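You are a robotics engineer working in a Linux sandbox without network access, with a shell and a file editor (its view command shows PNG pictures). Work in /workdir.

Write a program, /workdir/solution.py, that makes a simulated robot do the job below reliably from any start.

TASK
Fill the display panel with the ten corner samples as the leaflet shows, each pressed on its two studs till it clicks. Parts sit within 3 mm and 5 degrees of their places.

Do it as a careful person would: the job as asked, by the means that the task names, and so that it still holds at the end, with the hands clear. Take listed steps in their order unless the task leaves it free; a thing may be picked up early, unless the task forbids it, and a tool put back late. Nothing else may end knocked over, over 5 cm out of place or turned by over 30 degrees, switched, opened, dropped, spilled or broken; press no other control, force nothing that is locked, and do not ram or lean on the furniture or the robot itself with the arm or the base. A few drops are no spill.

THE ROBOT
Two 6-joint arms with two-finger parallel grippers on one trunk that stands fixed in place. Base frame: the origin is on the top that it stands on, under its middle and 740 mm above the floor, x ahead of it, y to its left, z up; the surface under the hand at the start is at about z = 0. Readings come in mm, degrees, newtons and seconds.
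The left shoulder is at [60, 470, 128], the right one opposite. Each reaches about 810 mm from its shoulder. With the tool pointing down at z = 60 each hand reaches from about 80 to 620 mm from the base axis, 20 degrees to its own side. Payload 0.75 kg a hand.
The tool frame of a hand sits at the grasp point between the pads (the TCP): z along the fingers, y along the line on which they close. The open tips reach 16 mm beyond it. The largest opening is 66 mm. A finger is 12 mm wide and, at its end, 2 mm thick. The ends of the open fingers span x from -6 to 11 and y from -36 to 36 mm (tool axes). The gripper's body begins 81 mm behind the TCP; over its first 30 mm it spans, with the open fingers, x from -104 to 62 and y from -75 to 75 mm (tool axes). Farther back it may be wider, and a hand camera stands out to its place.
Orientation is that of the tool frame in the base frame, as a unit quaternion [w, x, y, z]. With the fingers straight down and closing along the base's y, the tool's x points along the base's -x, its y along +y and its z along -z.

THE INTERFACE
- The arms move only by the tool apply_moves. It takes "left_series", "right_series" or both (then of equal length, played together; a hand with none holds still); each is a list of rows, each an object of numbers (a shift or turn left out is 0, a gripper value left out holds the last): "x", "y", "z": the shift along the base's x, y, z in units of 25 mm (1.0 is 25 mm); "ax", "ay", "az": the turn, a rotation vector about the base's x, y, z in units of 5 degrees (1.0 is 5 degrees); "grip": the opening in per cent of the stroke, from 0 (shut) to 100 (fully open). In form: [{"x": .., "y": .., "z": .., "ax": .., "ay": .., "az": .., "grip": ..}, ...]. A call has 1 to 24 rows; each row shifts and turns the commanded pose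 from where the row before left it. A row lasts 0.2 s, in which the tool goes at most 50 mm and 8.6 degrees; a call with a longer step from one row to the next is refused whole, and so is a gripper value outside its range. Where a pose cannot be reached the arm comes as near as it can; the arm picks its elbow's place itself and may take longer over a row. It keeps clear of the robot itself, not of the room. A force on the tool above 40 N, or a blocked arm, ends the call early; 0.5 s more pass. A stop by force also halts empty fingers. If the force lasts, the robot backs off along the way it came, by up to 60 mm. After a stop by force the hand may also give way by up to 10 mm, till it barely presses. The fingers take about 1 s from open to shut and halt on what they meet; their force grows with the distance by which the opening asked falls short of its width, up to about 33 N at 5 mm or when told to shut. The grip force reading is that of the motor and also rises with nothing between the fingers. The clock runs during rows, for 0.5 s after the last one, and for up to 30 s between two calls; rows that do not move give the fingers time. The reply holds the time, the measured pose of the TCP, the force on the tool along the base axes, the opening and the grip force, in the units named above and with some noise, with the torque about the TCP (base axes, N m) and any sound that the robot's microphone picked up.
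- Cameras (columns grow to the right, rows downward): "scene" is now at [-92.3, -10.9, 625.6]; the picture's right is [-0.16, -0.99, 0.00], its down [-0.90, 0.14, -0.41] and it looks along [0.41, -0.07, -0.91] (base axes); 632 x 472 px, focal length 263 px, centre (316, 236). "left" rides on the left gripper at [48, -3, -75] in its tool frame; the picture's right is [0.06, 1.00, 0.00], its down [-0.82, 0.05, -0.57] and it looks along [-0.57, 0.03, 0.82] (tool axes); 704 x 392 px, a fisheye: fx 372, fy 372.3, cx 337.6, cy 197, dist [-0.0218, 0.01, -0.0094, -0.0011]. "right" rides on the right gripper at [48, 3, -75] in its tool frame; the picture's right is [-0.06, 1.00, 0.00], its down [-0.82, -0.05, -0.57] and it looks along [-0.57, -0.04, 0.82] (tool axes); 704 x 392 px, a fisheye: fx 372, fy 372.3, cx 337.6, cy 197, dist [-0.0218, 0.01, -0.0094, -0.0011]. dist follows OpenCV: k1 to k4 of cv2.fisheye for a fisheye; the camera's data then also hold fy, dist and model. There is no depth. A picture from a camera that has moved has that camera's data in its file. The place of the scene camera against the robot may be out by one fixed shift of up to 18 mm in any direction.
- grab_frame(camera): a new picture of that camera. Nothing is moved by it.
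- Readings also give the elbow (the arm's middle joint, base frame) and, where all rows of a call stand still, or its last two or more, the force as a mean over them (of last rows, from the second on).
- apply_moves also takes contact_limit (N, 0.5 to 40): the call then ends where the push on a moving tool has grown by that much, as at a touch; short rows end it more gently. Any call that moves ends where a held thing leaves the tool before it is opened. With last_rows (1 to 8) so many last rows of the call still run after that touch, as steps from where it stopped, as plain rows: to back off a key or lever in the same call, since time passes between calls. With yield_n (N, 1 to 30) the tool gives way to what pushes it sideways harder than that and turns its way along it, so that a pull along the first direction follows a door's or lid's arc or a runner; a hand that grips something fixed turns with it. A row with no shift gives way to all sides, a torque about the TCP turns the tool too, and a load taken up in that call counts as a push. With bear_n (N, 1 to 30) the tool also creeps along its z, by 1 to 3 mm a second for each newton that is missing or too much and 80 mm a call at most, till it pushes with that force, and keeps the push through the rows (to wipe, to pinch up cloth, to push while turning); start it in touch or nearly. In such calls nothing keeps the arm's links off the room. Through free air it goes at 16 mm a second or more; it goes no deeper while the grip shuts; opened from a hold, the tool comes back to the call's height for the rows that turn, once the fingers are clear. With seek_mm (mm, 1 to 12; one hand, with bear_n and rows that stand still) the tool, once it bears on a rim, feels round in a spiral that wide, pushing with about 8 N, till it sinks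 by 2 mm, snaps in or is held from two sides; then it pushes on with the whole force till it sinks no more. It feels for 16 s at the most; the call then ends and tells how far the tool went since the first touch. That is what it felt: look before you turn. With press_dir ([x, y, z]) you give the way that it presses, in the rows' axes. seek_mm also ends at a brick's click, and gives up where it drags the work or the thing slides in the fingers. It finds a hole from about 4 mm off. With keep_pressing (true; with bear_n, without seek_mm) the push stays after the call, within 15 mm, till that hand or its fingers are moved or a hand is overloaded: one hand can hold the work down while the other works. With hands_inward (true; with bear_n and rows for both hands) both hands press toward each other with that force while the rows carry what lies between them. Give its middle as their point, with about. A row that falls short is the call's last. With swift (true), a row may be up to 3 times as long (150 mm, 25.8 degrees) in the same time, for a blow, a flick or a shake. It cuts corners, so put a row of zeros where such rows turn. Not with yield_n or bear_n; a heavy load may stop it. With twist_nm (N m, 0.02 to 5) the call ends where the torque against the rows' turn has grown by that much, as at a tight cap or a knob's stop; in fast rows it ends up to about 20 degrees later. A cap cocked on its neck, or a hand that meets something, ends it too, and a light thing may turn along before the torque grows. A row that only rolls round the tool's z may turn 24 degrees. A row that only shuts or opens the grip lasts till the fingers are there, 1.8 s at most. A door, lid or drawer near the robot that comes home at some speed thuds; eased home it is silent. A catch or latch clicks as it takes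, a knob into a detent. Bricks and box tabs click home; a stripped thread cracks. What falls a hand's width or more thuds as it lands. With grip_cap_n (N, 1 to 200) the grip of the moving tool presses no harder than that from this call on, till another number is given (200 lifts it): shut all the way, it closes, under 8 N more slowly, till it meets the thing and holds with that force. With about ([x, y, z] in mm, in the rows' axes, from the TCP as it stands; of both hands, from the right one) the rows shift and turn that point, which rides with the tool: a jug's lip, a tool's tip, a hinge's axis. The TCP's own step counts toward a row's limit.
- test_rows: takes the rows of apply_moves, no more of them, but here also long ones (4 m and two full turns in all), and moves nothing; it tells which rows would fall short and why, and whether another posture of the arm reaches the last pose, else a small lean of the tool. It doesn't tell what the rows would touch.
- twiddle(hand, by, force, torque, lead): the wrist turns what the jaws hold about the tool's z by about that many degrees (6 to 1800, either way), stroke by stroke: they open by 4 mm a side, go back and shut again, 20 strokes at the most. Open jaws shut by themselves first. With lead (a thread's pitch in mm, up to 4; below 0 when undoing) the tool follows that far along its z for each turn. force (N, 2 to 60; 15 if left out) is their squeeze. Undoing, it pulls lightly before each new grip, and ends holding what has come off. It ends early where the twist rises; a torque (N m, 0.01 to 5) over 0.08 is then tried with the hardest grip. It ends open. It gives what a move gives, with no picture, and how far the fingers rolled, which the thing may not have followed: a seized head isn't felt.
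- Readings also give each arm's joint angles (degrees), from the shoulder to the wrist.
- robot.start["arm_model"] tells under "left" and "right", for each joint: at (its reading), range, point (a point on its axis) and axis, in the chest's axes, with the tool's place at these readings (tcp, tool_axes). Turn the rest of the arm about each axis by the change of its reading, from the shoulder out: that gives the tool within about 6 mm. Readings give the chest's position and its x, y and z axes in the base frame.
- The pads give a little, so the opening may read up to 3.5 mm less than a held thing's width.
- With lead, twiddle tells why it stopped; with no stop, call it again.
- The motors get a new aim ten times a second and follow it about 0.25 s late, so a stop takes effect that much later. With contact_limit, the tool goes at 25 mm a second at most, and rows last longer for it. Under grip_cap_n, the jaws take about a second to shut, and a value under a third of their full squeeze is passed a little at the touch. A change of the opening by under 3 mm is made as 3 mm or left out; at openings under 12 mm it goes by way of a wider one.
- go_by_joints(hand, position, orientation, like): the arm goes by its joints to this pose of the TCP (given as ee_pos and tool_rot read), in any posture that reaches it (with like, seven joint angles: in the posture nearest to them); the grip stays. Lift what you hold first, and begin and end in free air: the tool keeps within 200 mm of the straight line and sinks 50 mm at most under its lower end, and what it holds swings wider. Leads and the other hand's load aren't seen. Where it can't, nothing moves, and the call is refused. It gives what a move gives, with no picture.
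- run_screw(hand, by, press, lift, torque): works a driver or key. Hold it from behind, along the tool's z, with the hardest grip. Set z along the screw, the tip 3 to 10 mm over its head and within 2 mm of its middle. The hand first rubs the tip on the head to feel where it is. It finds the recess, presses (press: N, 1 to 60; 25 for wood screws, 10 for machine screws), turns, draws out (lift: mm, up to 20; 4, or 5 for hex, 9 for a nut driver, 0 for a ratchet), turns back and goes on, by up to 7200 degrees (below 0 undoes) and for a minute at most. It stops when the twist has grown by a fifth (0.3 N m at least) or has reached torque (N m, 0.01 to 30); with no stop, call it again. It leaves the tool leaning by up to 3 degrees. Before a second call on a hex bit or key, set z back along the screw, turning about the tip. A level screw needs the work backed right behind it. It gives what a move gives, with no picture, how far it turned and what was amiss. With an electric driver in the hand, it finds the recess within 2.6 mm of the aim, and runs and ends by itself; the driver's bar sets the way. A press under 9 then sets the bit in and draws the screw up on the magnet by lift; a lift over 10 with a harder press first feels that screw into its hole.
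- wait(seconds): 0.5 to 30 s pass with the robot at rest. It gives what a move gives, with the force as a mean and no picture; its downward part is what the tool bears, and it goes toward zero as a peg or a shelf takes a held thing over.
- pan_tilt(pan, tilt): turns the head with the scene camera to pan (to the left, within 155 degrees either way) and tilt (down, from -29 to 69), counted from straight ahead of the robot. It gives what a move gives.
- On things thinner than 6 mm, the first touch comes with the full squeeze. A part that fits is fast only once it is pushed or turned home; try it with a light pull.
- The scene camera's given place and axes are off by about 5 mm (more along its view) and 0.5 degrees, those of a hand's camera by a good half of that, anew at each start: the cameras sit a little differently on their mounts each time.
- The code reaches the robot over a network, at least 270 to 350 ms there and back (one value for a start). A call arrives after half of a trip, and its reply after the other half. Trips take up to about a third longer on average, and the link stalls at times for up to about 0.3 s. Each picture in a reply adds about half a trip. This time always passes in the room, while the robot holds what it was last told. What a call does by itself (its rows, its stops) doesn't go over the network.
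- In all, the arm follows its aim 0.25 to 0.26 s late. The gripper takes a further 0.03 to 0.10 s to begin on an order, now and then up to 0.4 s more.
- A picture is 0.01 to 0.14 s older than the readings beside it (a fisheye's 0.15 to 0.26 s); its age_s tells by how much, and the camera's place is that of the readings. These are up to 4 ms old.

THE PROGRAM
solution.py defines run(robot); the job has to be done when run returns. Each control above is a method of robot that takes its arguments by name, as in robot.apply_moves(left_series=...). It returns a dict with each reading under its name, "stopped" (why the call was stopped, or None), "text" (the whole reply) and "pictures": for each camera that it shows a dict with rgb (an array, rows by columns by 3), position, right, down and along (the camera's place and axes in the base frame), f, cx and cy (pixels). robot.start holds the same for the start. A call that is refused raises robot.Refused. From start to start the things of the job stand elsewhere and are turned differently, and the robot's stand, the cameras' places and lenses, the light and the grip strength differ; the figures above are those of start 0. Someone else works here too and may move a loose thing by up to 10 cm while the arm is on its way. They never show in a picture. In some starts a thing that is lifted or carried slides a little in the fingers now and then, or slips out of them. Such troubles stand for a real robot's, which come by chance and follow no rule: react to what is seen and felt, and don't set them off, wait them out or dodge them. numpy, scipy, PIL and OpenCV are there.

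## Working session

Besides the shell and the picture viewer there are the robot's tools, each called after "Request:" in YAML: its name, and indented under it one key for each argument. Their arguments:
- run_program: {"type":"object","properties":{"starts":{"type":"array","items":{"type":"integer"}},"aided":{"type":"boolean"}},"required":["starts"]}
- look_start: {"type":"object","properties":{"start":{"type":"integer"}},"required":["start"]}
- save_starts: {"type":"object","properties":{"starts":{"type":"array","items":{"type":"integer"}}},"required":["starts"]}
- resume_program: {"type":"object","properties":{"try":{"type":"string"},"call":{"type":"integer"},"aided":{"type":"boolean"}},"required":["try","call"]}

Start 0 reads:
t: 0.0
left_ee_pos: [326.3, 133.6, 222.1]
left_tool_rot: [-0.004, 0.002, 1.0, 0.006]
left_contact_force: [0.5, -0.5, 0.1]
left_torque: [0.0, 0.02, 0.0]
left_width: 66.1
left_gripper_force: 0.1
left_joint angles: [51.7, 14.4, 0.0, 72.1, 0.0, 94.2, 51.4]
left_elbow: [142.0, 366.2, 404.0]
right_ee_pos: [326.1, -135.5, 256.5]
right_tool_rot: [-0.004, -0.003, 1.0, -0.005]
right_contact_force: [0.6, 0.1, 0.2]
right_torque: [0.02, -0.01, -0.02]
right_width: 66.1
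right_gripper_force: 0.0
right_joint angles: [51.5, 15.0, 0.0, 64.6, 0.1, 101.2, 51.2]
right_elbow: [144.1, -364.0, 402.0]
chest position: [0.0, -0.0, 128.1]
chest axes: [[1.0, 0.0, 0.0], [0.0, 1.0, 0.0], [0.0, 0.0, 1.0]]
head pan, tilt: [-9.2, 65.7]
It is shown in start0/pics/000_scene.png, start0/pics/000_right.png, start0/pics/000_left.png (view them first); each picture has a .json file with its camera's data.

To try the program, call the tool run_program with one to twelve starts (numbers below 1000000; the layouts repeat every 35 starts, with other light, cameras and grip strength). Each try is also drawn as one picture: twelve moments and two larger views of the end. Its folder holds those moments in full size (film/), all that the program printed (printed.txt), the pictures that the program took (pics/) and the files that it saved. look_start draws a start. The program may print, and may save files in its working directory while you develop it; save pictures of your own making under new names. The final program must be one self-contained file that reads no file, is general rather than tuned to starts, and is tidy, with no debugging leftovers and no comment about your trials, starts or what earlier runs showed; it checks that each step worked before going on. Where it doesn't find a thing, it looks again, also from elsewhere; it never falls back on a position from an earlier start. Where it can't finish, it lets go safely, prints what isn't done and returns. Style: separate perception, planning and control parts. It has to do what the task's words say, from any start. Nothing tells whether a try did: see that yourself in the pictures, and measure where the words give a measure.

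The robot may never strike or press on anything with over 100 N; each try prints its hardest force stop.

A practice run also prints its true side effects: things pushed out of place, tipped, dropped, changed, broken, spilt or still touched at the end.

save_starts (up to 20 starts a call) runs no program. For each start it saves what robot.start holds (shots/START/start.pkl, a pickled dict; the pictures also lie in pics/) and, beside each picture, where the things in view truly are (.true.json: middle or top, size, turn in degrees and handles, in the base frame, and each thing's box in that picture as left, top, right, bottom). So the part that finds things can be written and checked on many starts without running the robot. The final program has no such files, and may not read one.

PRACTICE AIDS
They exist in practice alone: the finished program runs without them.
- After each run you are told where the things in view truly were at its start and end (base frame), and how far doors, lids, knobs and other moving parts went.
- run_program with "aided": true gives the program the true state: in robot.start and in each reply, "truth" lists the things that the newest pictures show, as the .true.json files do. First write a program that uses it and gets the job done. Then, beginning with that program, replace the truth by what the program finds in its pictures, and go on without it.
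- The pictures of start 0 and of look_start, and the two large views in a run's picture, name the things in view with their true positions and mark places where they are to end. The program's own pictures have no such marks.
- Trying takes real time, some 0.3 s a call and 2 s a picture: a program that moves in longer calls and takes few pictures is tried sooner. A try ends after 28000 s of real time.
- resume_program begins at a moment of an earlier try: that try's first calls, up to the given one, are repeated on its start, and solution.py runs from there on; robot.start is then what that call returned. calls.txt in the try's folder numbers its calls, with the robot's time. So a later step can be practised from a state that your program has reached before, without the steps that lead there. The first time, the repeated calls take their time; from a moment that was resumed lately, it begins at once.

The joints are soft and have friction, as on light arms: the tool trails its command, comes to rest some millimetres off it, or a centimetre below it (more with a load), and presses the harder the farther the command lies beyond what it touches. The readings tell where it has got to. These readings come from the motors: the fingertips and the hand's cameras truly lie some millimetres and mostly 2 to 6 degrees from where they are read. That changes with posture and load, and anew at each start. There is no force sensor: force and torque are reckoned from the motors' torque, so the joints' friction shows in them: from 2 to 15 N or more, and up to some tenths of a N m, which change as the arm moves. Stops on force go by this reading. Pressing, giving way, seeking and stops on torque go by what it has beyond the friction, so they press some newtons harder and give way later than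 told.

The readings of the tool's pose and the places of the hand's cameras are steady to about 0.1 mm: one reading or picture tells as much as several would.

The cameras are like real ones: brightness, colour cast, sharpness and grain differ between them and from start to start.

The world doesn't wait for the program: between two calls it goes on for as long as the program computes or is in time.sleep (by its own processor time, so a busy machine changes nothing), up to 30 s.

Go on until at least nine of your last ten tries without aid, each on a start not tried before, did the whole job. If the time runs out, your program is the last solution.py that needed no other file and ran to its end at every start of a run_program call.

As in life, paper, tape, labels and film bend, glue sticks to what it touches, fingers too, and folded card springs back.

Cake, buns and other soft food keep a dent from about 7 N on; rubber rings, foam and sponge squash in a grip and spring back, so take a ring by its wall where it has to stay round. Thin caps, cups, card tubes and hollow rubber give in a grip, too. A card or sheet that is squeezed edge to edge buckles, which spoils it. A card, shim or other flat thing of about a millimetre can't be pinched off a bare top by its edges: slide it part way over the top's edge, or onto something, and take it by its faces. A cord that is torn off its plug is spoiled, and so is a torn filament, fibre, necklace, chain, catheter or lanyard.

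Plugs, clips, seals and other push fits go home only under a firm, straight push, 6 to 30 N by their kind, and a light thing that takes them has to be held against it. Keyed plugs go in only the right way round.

```bash
cd /workdir; ls -laR . | head -50; nproc; free -g; python3 -c "import cv2, numpy, scipy; print(cv2.__version__, numpy.__version__, scipy.__version__)"; cat start0/pics/*.json
```

```text
.:
total 16
drwxr-xr-x  4 agent agent 4096 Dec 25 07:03 .
drwxr-xr-x 22 root  root  4096 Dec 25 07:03 ..
drwxr-xr-x  2 agent agent 4096 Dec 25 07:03 pics
drwxr-xr-x  3 agent agent 4096 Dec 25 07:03 start0

./pics:
total 8
drwxr-xr-x 2 agent agent 4096 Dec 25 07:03 .
drwxr-xr-x 4 agent agent 4096 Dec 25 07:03 ..

./start0:
total 12
drwxr-xr-x 3 agent agent 4096 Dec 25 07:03 .
drwxr-xr-x 4 agent agent 4096 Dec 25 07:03 ..
drwxr-xr-x 2 agent agent 4096 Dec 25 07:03 pics

./start0/pics:
total 1216
drwxr-xr-x 2 agent agent   4096 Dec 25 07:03 .
drwxr-xr-x 3 agent agent   4096 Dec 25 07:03 ..
-rw-r--r-- 1 agent agent    271 Jan  1  1970 000_left.json
-rw-r--r-- 1 agent agent 414205 Jan  1  1970 000_left.png
-rw-r--r-- 1 agent agent    273 Jan  1  1970 000_right.json
-rw-r--r-- 1 agent agent 350973 Jan  1  1970 000_right.png
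-rw-r--r-- 1 agent agent    194 Jan  1  1970 000_scene.json
-rw-r--r-- 1 agent agent 452862 Jan  1  1970 000_scene.png
2
               total        used        free      shared  buff/cache   available
Mem:               3           0           3           0           0           3
Swap:              0           0           0
4.12.0 2.3.5 1.16.1
{"position": [278.9, 129.8, 296.5], "right": [-0.0537, 0.9985, 0.0136], "down": [0.8202, 0.0363, 0.5709], "along": [0.5695, 0.0419, -0.8209], "f": 372.0, "cx": 337.6, "cy": 197.0, "fy": 372.3, "dist": [-0.0218, 0.01, -0.0094, -0.0011], "model": "fisheye", "age_s": 0.252}{"position": [278.8, -130.9, 332.6], "right": [0.057, 0.9983, -0.0097], "down": [0.8213, -0.0414, 0.5689], "along": [0.5675, -0.0405, -0.8224], "f": 372.0, "cx": 337.6, "cy": 197.0, "fy": 372.3, "dist": [-0.0218, 0.01, -0.0094, -0.0011], "model": "fisheye", "age_s": 0.176}{"position": [-92.3, -10.9, 625.6], "right": [-0.159, -0.9873, 0.0], "down": [-0.9001, 0.145, -0.4108], "along": [0.4056, -0.0653, -0.9117], "f": 262.6, "cx": 316.0, "cy": 236.0, "age_s": 0.051}
```

View /workdir/start0/pics/000_scene.png

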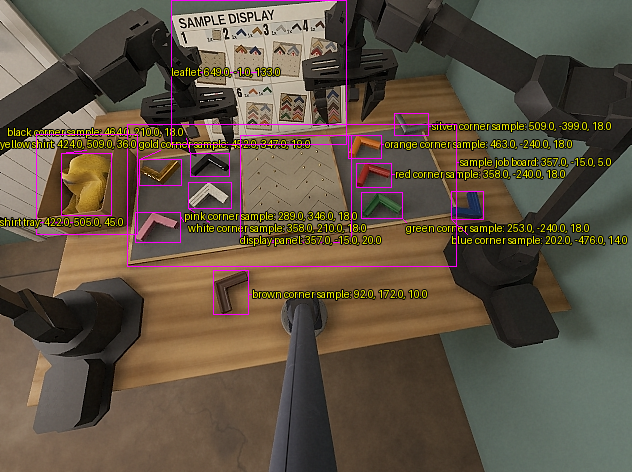

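View /workdir/start0/pics/000_right.png

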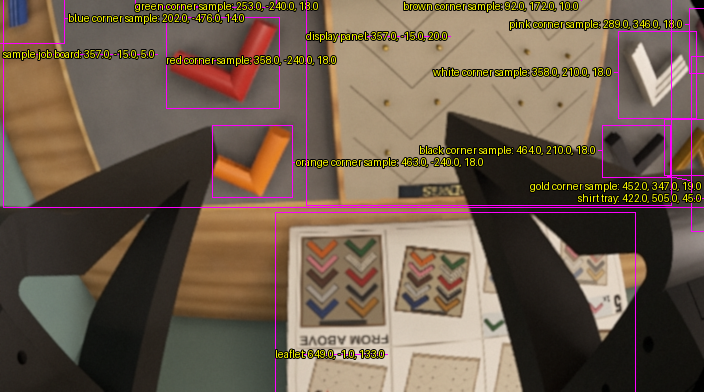

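View /workdir/start0/pics/000_left.png

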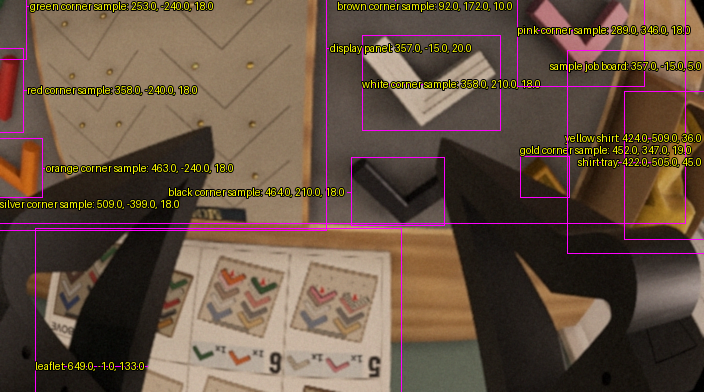

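Request:
save_starts:
  starts: [0,1,2,3,4,5,6,7,8,9,10,11,12,13,14,15,16,17,18,19]

```text
shots/0: start.pkl, pics/000_scene.true.json, pics/000_right.true.json, pics/000_left.true.json
shots/1: start.pkl, pics/000_scene.true.json, pics/000_right.true.json, pics/000_left.true.json
shots/2: start.pkl, pics/000_scene.true.json, pics/000_right.true.json, pics/000_left.true.json
shots/3: start.pkl, pics/000_scene.true.json, pics/000_right.true.json, pics/000_left.true.json
shots/4: start.pkl, pics/000_scene.true.json, pics/000_right.true.json, pics/000_left.true.json
shots/5: start.pkl, pics/000_scene.true.json, pics/000_right.true.json, pics/000_left.true.json
shots/6: start.pkl, pics/000_scene.true.json, pics/000_right.true.json, pics/000_left.true.json
shots/7: start.pkl, pics/000_scene.true.json, pics/000_right.true.json, pics/000_left.true.json
shots/8: start.pkl, pics/000_scene.true.json, pics/000_right.true.json, pics/000_left.true.json
shots/9: start.pkl, pics/000_scene.true.json, pics/000_right.true.json, pics/000_left.true.json
shots/10: start.pkl, pics/000_scene.true.json, pics/000_right.true.json, pics/000_left.true.json
shots/11: start.pkl, pics/000_scene.true.json, pics/000_right.true.json, pics/000_left.true.json
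shots/12: start.pkl, pics/000_scene.true.json, pics/000_right.true.json, pics/000_left.true.json
shots/13: start.pkl, pics/000_scene.true.json, pics/000_right.true.json, pics/000_left.true.json
shots/14: start.pkl, pics/000_scene.true.json, pics/000_right.true.json, pics/000_left.true.json
shots/15: start.pkl, pics/000_scene.true.json, pics/000_right.true.json, pics/000_left.true.json
shots/16: start.pkl, pics/000_scene.true.json, pics/000_right.true.json, pics/000_left.true.json
shots/17: start.pkl, pics/000_scene.true.json, pics/000_right.true.json, pics/000_left.true.json
shots/18: start.pkl, pics/000_scene.true.json, pics/000_right.true.json, pics/000_left.true.json
shots/19: start.pkl, pics/000_scene.true.json, pics/000_right.true.json, pics/000_left.true.json
```

Request:
look_start:
  start: 1

```text
t: 0.0
left_ee_pos: [342.6, 82.6, 221.1]
left_tool_rot: [-0.004, 0.003, 1.0, 0.007]
left_contact_force: [-0.6, 0.1, -0.7]
left_torque: [0.02, -0.03, 0.0]
left_width: 65.9
left_gripper_force: 0.1
left_joint angles: [53.9, 26.5, 0.0, 53.8, 0.0, 100.7, 53.6]
left_elbow: [169.9, 319.0, 369.9]
right_ee_pos: [359.5, -211.3, 222.7]
right_tool_rot: [-0.005, -0.002, 1.0, -0.005]
right_contact_force: [-0.2, 0.0, -0.6]
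right_torque: [0.0, -0.01, -0.01]
right_width: 65.9
right_gripper_force: 0.1
right_joint angles: [40.8, 7.6, 0.0, 81.5, 0.0, 91.8, 40.6]
right_elbow: [135.1, -405.0, 417.0]
chest position: [-0.1, 0.0, 128.0]
chest axes: [[1.0, 0.0, 0.0], [0.0, 1.0, 0.0], [0.0, 0.0, 1.0]]
head pan, tilt: [-3.6, 62.4]
pictures: runs/002_start1/pics/000_scene.png, runs/002_start1/pics/000_right.png, runs/002_start1/pics/000_left.png
```

```bash
cd /workdir; ls -R shots/0 runs; cat shots/0/pics/000_scene.true.json; echo; python3 -c "
import pickle
d=pickle.load(open('shots/0/start.pkl','rb'))
for k,v in d.items():
    if k=='pictures':
        for c,p in v.items(): print(c,{a:(b if a!='rgb' else b.shape) for a,b in p.items()})
    else: print(k,v)
"
```

```text
runs:
002_start1

runs/002_start1:
pics

runs/002_start1/pics:
000_left.json
000_left.png
000_right.json
000_right.png
000_scene.json
000_scene.png

shots/0:
pics
start.pkl

shots/0/pics:
000_left.json
000_left.png
000_left.true.json
000_right.json
000_right.png
000_right.true.json
000_scene.json
000_scene.png
000_scene.true.json
{"time_s": 0.0, "things": [{"name": "gold corner sample", "centre": [452.0, 347.0, 19.0], "size": [107.0, 70.0, 20.0], "yaw": 98.0, "tilt": 0, "foot_top_z": [9.0, 29.0], "box": [139, 159, 181, 185]}, {"name": "black corner sample", "centre": [464.0, 210.0, 18.0], "size": [107.0, 66.0, 18.0], "yaw": -89.0, "tilt": 0, "foot_top_z": [9.0, 27.0], "box": [190, 153, 229, 176]}, {"name": "red corner sample", "centre": [358.0, -240.0, 18.0], "size": [107.0, 68.0, 18.0], "yaw": -77.0, "tilt": 0, "foot_top_z": [9.0, 27.0], "box": [356, 163, 391, 187]}, {"name": "white corner sample", "centre": [358.0, 210.0, 18.0], "size": [107.0, 69.0, 18.0], "yaw": -91.0, "tilt": 0, "foot_top_z": [9.0, 27.0], "box": [188, 182, 231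, 208]}, {"name": "green corner sample", "centre": [253.0, -240.0, 18.0], "size": [107.0, 68.0, 18.0], "yaw": -92.0, "tilt": 0, "foot_top_z": [9.0, 27.0], "box": [361, 192, 402, 218]}, {"name": "blue corner sample", "centre": [202.0, -476.0, 14.0], "size": [107.0, 69.0, 19.0], "yaw": 124.0, "tilt": 10, "foot_top_z": [-7.0, 34.0], "box": [451, 191, 483, 219]}, {"name": "silver corner sample", "centre": [509.0, -399.0, 18.0], "size": [107.0, 67.0, 17.0], "yaw": 51.0, "tilt": 0, "foot_top_z": [9.0, 26.0], "box": [394, 113, 428, 135]}, {"name": "brown corner sample", "centre": [92.0, 172.0, 10.0], "size": [107.0, 70.0, 20.0], "yaw": -32.0, "tilt": 0, "foot_top_z": [0.0, 20.0], "box": [213, 270, 248, 314]}, {"name": "pink corner sample", "centre": [289.0, 346.0, 18.0], "size": [107.0, 66.0, 17.0], "yaw": -75.0, "tilt": 0, "foot_top_z": [9.0, 26.0], "box": [135, 212, 180, 242]}, {"name": "orange corner sample", "centre": [463.0, -240.0, 18.0], "size": [107.0, 69.0, 18.0], "yaw": -76.0, "tilt": 0, "foot_top_z": [9.0, 27.0], "box": [348, 135, 381, 158]}, {"name": "display panel", "centre": [357.0, -15.0, 20.0], "size": [270.0, 305.0, 22.0], "yaw": -90.0, "tilt": 0, "foot_top_z": [9.0, 31.0], "box": [240, 135, 351, 242]}, {"name": "sample job board", "centre": [357.0, -15.0, 5.0], "size": [860.0, 330.0, 9.0], "yaw": -90.0, "tilt": 0, "foot_top_z": [0.0, 9.0], "box": [127, 124, 456, 266]}, {"name": "leaflet", "centre": [649.0, -1.0, 133.0], "size": [420.0, 193.0, 265.0], "yaw": -90.0, "tilt": 0, "foot_top_z": [0.0, 265.0], "box": [171, 0, 346, 144]}, {"name": "yellow shirt", "centre": [424.0, 509.0, 36.0], "corners": [[333.0, 453.0, 10.0], [493.0, 448.0, 12.0], [525.0, 559.0, 12.0], [345.0, 575.0, 31.0]], "top_z": 118.0, "own_corners": [[319.0, 494.0, 6.0], [408.0, 469.0, 6.0], [493.0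, 448.0, 12.0], [353.0, 565.0, 5.0]], "lies_open": 0.21, "neck": [525.0, 559.0, 12.0], "box": [61, 153, 111, 215]}, {"name": "shirt tray", "centre": [422.0, 505.0, 45.0], "size": [150.0, 240.0, 90.0], "yaw": -90.0, "tilt": 0, "foot_top_z": [0.0, 90.0], "box": [36, 134, 137, 234]}]}
stopped None
text t: 0.0
left_ee_pos: [326.3, 133.6, 222.1]
left_tool_rot: [-0.004, 0.002, 1.0, 0.006]
left_contact_force: [0.5, -0.5, 0.1]
left_torque: [0.0, 0.02, 0.0]
left_width: 66.1
left_gripper_force: 0.1
left_joint angles: [51.7, 14.4, 0.0, 72.1, 0.0, 94.2, 51.4]
left_elbow: [142.0, 366.2, 404.0]
right_ee_pos: [326.1, -135.5, 256.5]
right_tool_rot: [-0.004, -0.003, 1.0, -0.005]
right_contact_force: [0.6, 0.1, 0.2]
right_torque: [0.02, -0.01, -0.02]
right_width: 66.1
right_gripper_force: 0.0
right_joint angles: [51.5, 15.0, 0.0, 64.6, 0.1, 101.2, 51.2]
right_elbow: [144.1, -364.0, 402.0]
chest position: [0.0, -0.0, 128.1]
chest axes: [[1.0, 0.0, 0.0], [0.0, 1.0, 0.0], [0.0, 0.0, 1.0]]
head pan, tilt: [-9.2, 65.7]
t 0.0
left_ee_pos [326.3, 133.6, 222.1]
left_tool_rot [-0.004, 0.002, 1.0, 0.006]
left_contact_force [0.5, -0.5, 0.1]
left_torque [0.0, 0.02, 0.0]
left_width 66.1
left_gripper_force 0.1
left_joint angles [51.7, 14.4, 0.0, 72.1, 0.0, 94.2, 51.4]
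left_elbow [142.0, 366.2, 404.0]
right_ee_pos [326.1, -135.5, 256.5]
right_tool_rot [-0.004, -0.003, 1.0, -0.005]
right_contact_force [0.6, 0.1, 0.2]
right_torque [0.02, -0.01, -0.02]
right_width 66.1
right_gripper_force 0.0
right_joint angles [51.5, 15.0, 0.0, 64.6, 0.1, 101.2, 51.2]
right_elbow [144.1, -364.0, 402.0]
chest position [0.0, -0.0, 128.1]
chest axes [[1.0, 0.0, 0.0], [0.0, 1.0, 0.0], [0.0, 0.0, 1.0]]
head pan, tilt [-9.2, 65.7]
scene {'position': array([-92.3, -10.9, 625.6]), 'right': array([-0.159 , -0.9873,  0.    ]), 'down': array([-0.9001,  0.145 , -0.4108]), 'along': array([ 0.4056, -0.0653, -0.9117]), 'f': 262.6, 'cx': 316.0, 'cy': 236.0, 'age_s': 0.051, 'rgb': (472, 632, 3)}
right {'position': array([ 278.8, -130.9,  332.6]), 'right': array([ 0.057 ,  0.9983, -0.0097]), 'down': array([ 0.8213, -0.0414,  0.5689]), 'along': array([ 0.5675, -0.0405, -0.8224]), 'f': 372.0, 'cx': 337.6, 'cy': 197.0, 'fy': 372.3, 'dist': array([-0.0218,  0.01  , -0.0094, -0.0011]), 'model': 'fisheye', 'age_s': 0.176, 'rgb': (392, 704, 3)}
left {'position': array([278.9, 129.8, 296.5]), 'right': array([-0.0537,  0.9985,  0.0136]), 'down': array([0.8202, 0.0363, 0.5709]), 'along': array([ 0.5695,  0.0419, -0.8209]), 'f': 372.0, 'cx': 337.6, 'cy': 197.0, 'fy': 372.3, 'dist': array([-0.0218,  0.01  , -0.0094, -0.0011]), 'model': 'fisheye', 'age_s': 0.252, 'rgb': (392, 704, 3)}
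arm_model {'left': {'at': [51.66, 14.44, 0.0, 72.12, -0.05, 94.25, 51.38], 'range': [[-175.0, 175.0], [-104.0, 70.0], [0.0, 0.0], [2.0, 178.0], [-175.0, 175.0], [-105.0, 126.0], [-175.0, 175.0]], 'point': [[60.0, 470.0, -48.0], [60.0, 470.0, 0.0], [60.0, 470.0, 0.0], [142.2, 366.1, 275.7], [266.0, 209.5, 287.7], [328.0, 131.2, 293.7], [327.1, 132.4, 189.0]], 'axis': [[0.0, 0.0, -1.0], [0.7843, 0.6204, 0.0], [0.0, 0.0, 0.0], [0.7843, 0.6204, 0.0], [-0.6192, 0.7829, -0.06], [0.7843, 0.6204, 0.0008], [0.0081, -0.0115, 0.9999]], 'slides': [False, False, False, False, False, False, False], 'tcp': [326.4, 133.5, 94.0], 'tool_axes': [[-1.0, 0.004, 0.0074], [0.0041, 0.9999, 0.0115], [-0.0073, 0.0115, -0.9999]]}, 'right': {'at': [51.49, 15.03, 0.0, 64.61, 0.06, 101.23, 51.18], 'range': [[-175.0, 175.0], [-104.0, 70.0], [0.0, 0.0], [2.0, 178.0], [-175.0, 175.0], [-105.0, 126.0], [-175.0, 175.0]], 'point': [[60.0, -470.0, -48.0], [60.0, -470.0, 0.0], [60.0, -470.0, 0.0], [144.3, -364.1, 274.3], [266.8, -210.2, 310.3], [328.0, -133.2, 328.3], [327.0, -134.4, 223.5]], 'axis': [[0.0, 0.0, 1.0], [-0.7825, 0.6227, 0.0], [0.0, 0.0, 0.0], [-0.7825, 0.6227, 0.0], [0.6126, 0.7697, 0.1798], [-0.7826, 0.6226, 0.001], [-0.0103, -0.0113, -0.9999]], 'slides': [False, False, False, False, False, False, False], 'tcp': [326.1, -135.5, 128.5], 'tool_axes': [[-0.9999, -0.0047, 0.0095], [-0.0048, 0.9999, -0.0113], [-0.0095, -0.0113, -0.9999]]}}
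```

Request:
save_starts:
  starts: [20,21,22,23,24,25,26,27,28,29,30,31,32,33,34,35,36,37,38,39]

```text
shots/20: start.pkl, pics/000_scene.true.json, pics/000_right.true.json, pics/000_left.true.json
shots/21: start.pkl, pics/000_scene.true.json, pics/000_right.true.json, pics/000_left.true.json
shots/22: start.pkl, pics/000_scene.true.json, pics/000_right.true.json, pics/000_left.true.json
shots/23: start.pkl, pics/000_scene.true.json, pics/000_right.true.json, pics/000_left.true.json
shots/24: start.pkl, pics/000_scene.true.json, pics/000_right.true.json, pics/000_left.true.json
shots/25: start.pkl, pics/000_scene.true.json, pics/000_right.true.json, pics/000_left.true.json
shots/26: start.pkl, pics/000_scene.true.json, pics/000_right.true.json, pics/000_left.true.json
shots/27: start.pkl, pics/000_scene.true.json, pics/000_right.true.json, pics/000_left.true.json
shots/28: start.pkl, pics/000_scene.true.json, pics/000_right.true.json, pics/000_left.true.json
shots/29: start.pkl, pics/000_scene.true.json, pics/000_right.true.json, pics/000_left.true.json
shots/30: start.pkl, pics/000_scene.true.json, pics/000_right.true.json, pics/000_left.true.json
shots/31: start.pkl, pics/000_scene.true.json, pics/000_right.true.json, pics/000_left.true.json
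shots/32: start.pkl, pics/000_scene.true.json, pics/000_right.true.json, pics/000_left.true.json
shots/33: start.pkl, pics/000_scene.true.json, pics/000_right.true.json, pics/000_left.true.json
shots/34: start.pkl, pics/000_scene.true.json, pics/000_right.true.json, pics/000_left.true.json
shots/35: start.pkl, pics/000_scene.true.json, pics/000_right.true.json, pics/000_left.true.json
shots/36: start.pkl, pics/000_scene.true.json, pics/000_right.true.json, pics/000_left.true.json
shots/37: start.pkl, pics/000_scene.true.json, pics/000_right.true.json, pics/000_left.true.json
shots/38: start.pkl, pics/000_scene.true.json, pics/000_right.true.json, pics/000_left.true.json
shots/39: start.pkl, pics/000_scene.true.json, pics/000_right.true.json, pics/000_left.true.json
```

```bash
cd /workdir; mkdir -p tmp; cat > tmp/mont.py <<'E'
import cv2, numpy as np, sys
def mont(paths,out,cols,scale=1.0,crop=None):
    ims=[]
    for p in paths:
        im=cv2.imread(p) if isinstance(p,str) else p
        if crop: im=im[crop[1]:crop[3],crop[0]:crop[2]]
        if scale!=1: im=cv2.resize(im,None,fx=scale,fy=scale,interpolation=cv2.INTER_CUBIC if scale>1 else cv2.INTER_AREA)
        ims.append(im)
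    h=max(i.shape[0] for i in ims); w=max(i.shape[1] for i in ims)
    rows=(len(ims)+cols-1)//cols
    M=np.zeros((rows*h,cols*w,3),np.uint8)
    for k,i in enumerate(ims):
        r,c=divmod(k,cols); M[r*h:r*h+i.shape[0],c*w:c*w+i.shape[1]]=i
    cv2.imwrite(out,M)
E
cd tmp; python3 -c "
from mont import *
mont([f'../shots/{i}/pics/000_scene.png' for i in range(1,10)],'m1.png',3,1.0)
mont([f'../shots/{i}/pics/000_scene.png' for i in [0]],'m0.png',1,3.0,(100,0,520,330))
"
cd ..; python3 - <<'E'
import json
for s in range(0,36):
    T=json.load(open(f'shots/{s}/pics/000_scene.true.json'))['things']
    print(s,' | '.join(f"{t['name']} {t['centre']} {t.get('yaw')}" for t in T if 'corner' not in t['name']))
E
```

```text
0 display panel [357.0, -15.0, 20.0] -90.0 | sample job board [357.0, -15.0, 5.0] -90.0 | leaflet [649.0, -1.0, 133.0] -90.0 | yellow shirt [424.0, 509.0, 36.0] None | shirt tray [422.0, 505.0, 45.0] -90.0
1 display panel [357.0, -15.0, 20.0] -90.0 | sample job board [357.0, -15.0, 5.0] -90.0 | leaflet [645.0, 3.0, 133.0] -88.0
2 display panel [357.0, -15.0, 20.0] -90.0 | sample job board [357.0, -15.0, 5.0] -90.0 | leaflet [647.0, -1.0, 133.0] -90.0 | yellow shirt [424.0, 509.0, 36.0] None | shirt tray [422.0, 505.0, 45.0] -90.0
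3 display panel [357.0, -15.0, 20.0] -90.0 | sample job board [357.0, -15.0, 5.0] -90.0 | leaflet [641.0, -29.0, 133.0] -91.0
4 display panel [357.0, -15.0, 20.0] -90.0 | sample job board [357.0, -15.0, 5.0] -90.0 | leaflet [639.0, -4.0, 133.0] -91.0
5 display panel [357.0, -15.0, 20.0] -90.0 | sample job board [357.0, -15.0, 5.0] -90.0 | leaflet [643.0, -22.0, 133.0] -91.0
6 display panel [357.0, -15.0, 20.0] -90.0 | sample job board [357.0, -15.0, 5.0] -90.0 | leaflet [645.0, 13.0, 133.0] -89.0
7 display panel [357.0, -15.0, 20.0] -90.0 | sample job board [357.0, -15.0, 5.0] -90.0 | leaflet [647.0, -1.0, 133.0] -90.0
8 display panel [357.0, -15.0, 20.0] -90.0 | sample job board [357.0, -15.0, 5.0] -90.0 | leaflet [647.0, -1.0, 133.0] -90.0 | yellow shirt [424.0, 509.0, 36.0] None | shirt tray [422.0, 505.0, 45.0] -90.0
9 display panel [357.0, -15.0, 20.0] -90.0 | sample job board [357.0, -15.0, 5.0] -90.0 | leaflet [641.0, 40.0, 133.0] -90.0
10 display panel [357.0, -15.0, 20.0] -90.0 | sample job board [357.0, -15.0, 5.0] -90.0 | leaflet [645.0, -21.0, 133.0] -90.0
11 display panel [357.0, -15.0, 20.0] -90.0 | sample job board [357.0, -15.0, 5.0] -90.0 | leaflet [646.0, 78.0, 133.0] -91.0
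12 display panel [357.0, -15.0, 20.0] -90.0 | sample job board [357.0, -15.0, 5.0] -90.0 | leaflet [642.0, -4.0, 133.0] -90.0
13 display panel [357.0, -15.0, 20.0] -90.0 | sample job board [357.0, -15.0, 5.0] -90.0 | leaflet [638.0, -12.0, 133.0] -90.0
14 display panel [357.0, -15.0, 20.0] -90.0 | sample job board [357.0, -15.0, 5.0] -90.0 | leaflet [647.0, -1.0, 133.0] -90.0 | yellow shirt [424.0, 509.0, 36.0] None | shirt tray [422.0, 505.0, 45.0] -90.0
15 display panel [357.0, -65.0, 20.0] -90.0 | sample job board [357.0, -65.0, 5.0] -90.0 | leaflet [647.0, -51.0, 133.0] -90.0
16 display panel [357.0, -15.0, 20.0] -90.0 | sample job board [357.0, -15.0, 5.0] -90.0 | leaflet [647.0, -1.0, 133.0] -90.0 | yellow shirt [424.0, 509.0, 36.0] None
17 display panel [357.0, -15.0, 20.0] -90.0 | sample job board [357.0, -15.0, 5.0] -90.0 | leaflet [647.0, -23.0, 133.0] -90.0
18 display panel [357.0, -15.0, 20.0] -90.0 | sample job board [357.0, -15.0, 5.0] -90.0 | leaflet [639.0, 6.0, 133.0] -90.0
19 display panel [357.0, -15.0, 20.0] -90.0 | sample job board [357.0, -15.0, 5.0] -90.0 | leaflet [641.0, -13.0, 133.0] -90.0
20 display panel [357.0, -15.0, 20.0] -90.0 | sample job board [357.0, -15.0, 5.0] -90.0 | leaflet [647.0, -12.0, 133.0] -90.0
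21 display panel [357.0, -15.0, 20.0] -90.0 | sample job board [357.0, -15.0, 5.0] -90.0 | leaflet [638.0, 20.0, 133.0] -91.0 | yellow shirt [424.0, 509.0, 36.0] None | shirt tray [422.0, 505.0, 45.0] -90.0
22 display panel [357.0, -15.0, 20.0] -90.0 | sample job board [357.0, -15.0, 5.0] -90.0 | leaflet [647.0, -1.0, 133.0] -90.0 | yellow shirt [424.0, 509.0, 36.0] None | shirt tray [422.0, 505.0, 45.0] -90.0
23 display panel [357.0, -15.0, 20.0] -90.0 | sample job board [357.0, -15.0, 5.0] -90.0 | leaflet [651.0, 38.0, 133.0] -90.0
24 display panel [357.0, -15.0, 20.0] -90.0 | sample job board [357.0, -15.0, 5.0] -90.0 | leaflet [647.0, -1.0, 133.0] -90.0 | yellow shirt [424.0, 509.0, 36.0] None | shirt tray [422.0, 505.0, 45.0] -90.0
25 display panel [357.0, -15.0, 20.0] -90.0 | sample job board [357.0, -15.0, 5.0] -90.0 | leaflet [642.0, 0.0, 133.0] -88.0
26 display panel [357.0, -15.0, 20.0] -90.0 | sample job board [357.0, -15.0, 5.0] -90.0 | leaflet [636.0, -9.0, 133.0] -90.0
27 display panel [357.0, -15.0, 20.0] -90.0 | sample job board [357.0, -15.0, 5.0] -90.0 | leaflet [646.0, 21.0, 133.0] -90.0
28 display panel [357.0, -15.0, 20.0] -90.0 | sample job board [357.0, -15.0, 5.0] -90.0 | leaflet [639.0, -55.0, 133.0] -90.0
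29 display panel [357.0, -15.0, 20.0] -90.0 | sample job board [357.0, -15.0, 5.0] -90.0 | leaflet [646.0, -8.0, 133.0] -91.0
30 display panel [357.0, -15.0, 20.0] -90.0 | sample job board [357.0, -15.0, 5.0] -90.0 | leaflet [647.0, -1.0, 133.0] -90.0
31 display panel [357.0, -15.0, 20.0] -90.0 | sample job board [357.0, -15.0, 5.0] -90.0 | leaflet [641.0, -53.0, 133.0] -91.0
32 display panel [357.0, -15.0, 20.0] -90.0 | sample job board [357.0, -15.0, 5.0] -90.0 | leaflet [642.0, -44.0, 133.0] -91.0
33 display panel [357.0, -15.0, 20.0] -90.0 | sample job board [357.0, -15.0, 5.0] -90.0 | leaflet [637.0, -52.0, 133.0] -91.0
34 display panel [357.0, -15.0, 20.0] -90.0 | sample job board [357.0, -15.0, 5.0] -90.0 | leaflet [634.0, 27.0, 133.0] -90.0
35 display panel [357.0, -15.0, 20.0] -90.0 | sample job board [357.0, -15.0, 5.0] -90.0 | leaflet [649.0, 0.0, 133.0] -90.0 | yellow shirt [424.0, 509.0, 36.0] None | shirt tray [422.0, 505.0, 45.0] -90.0
```

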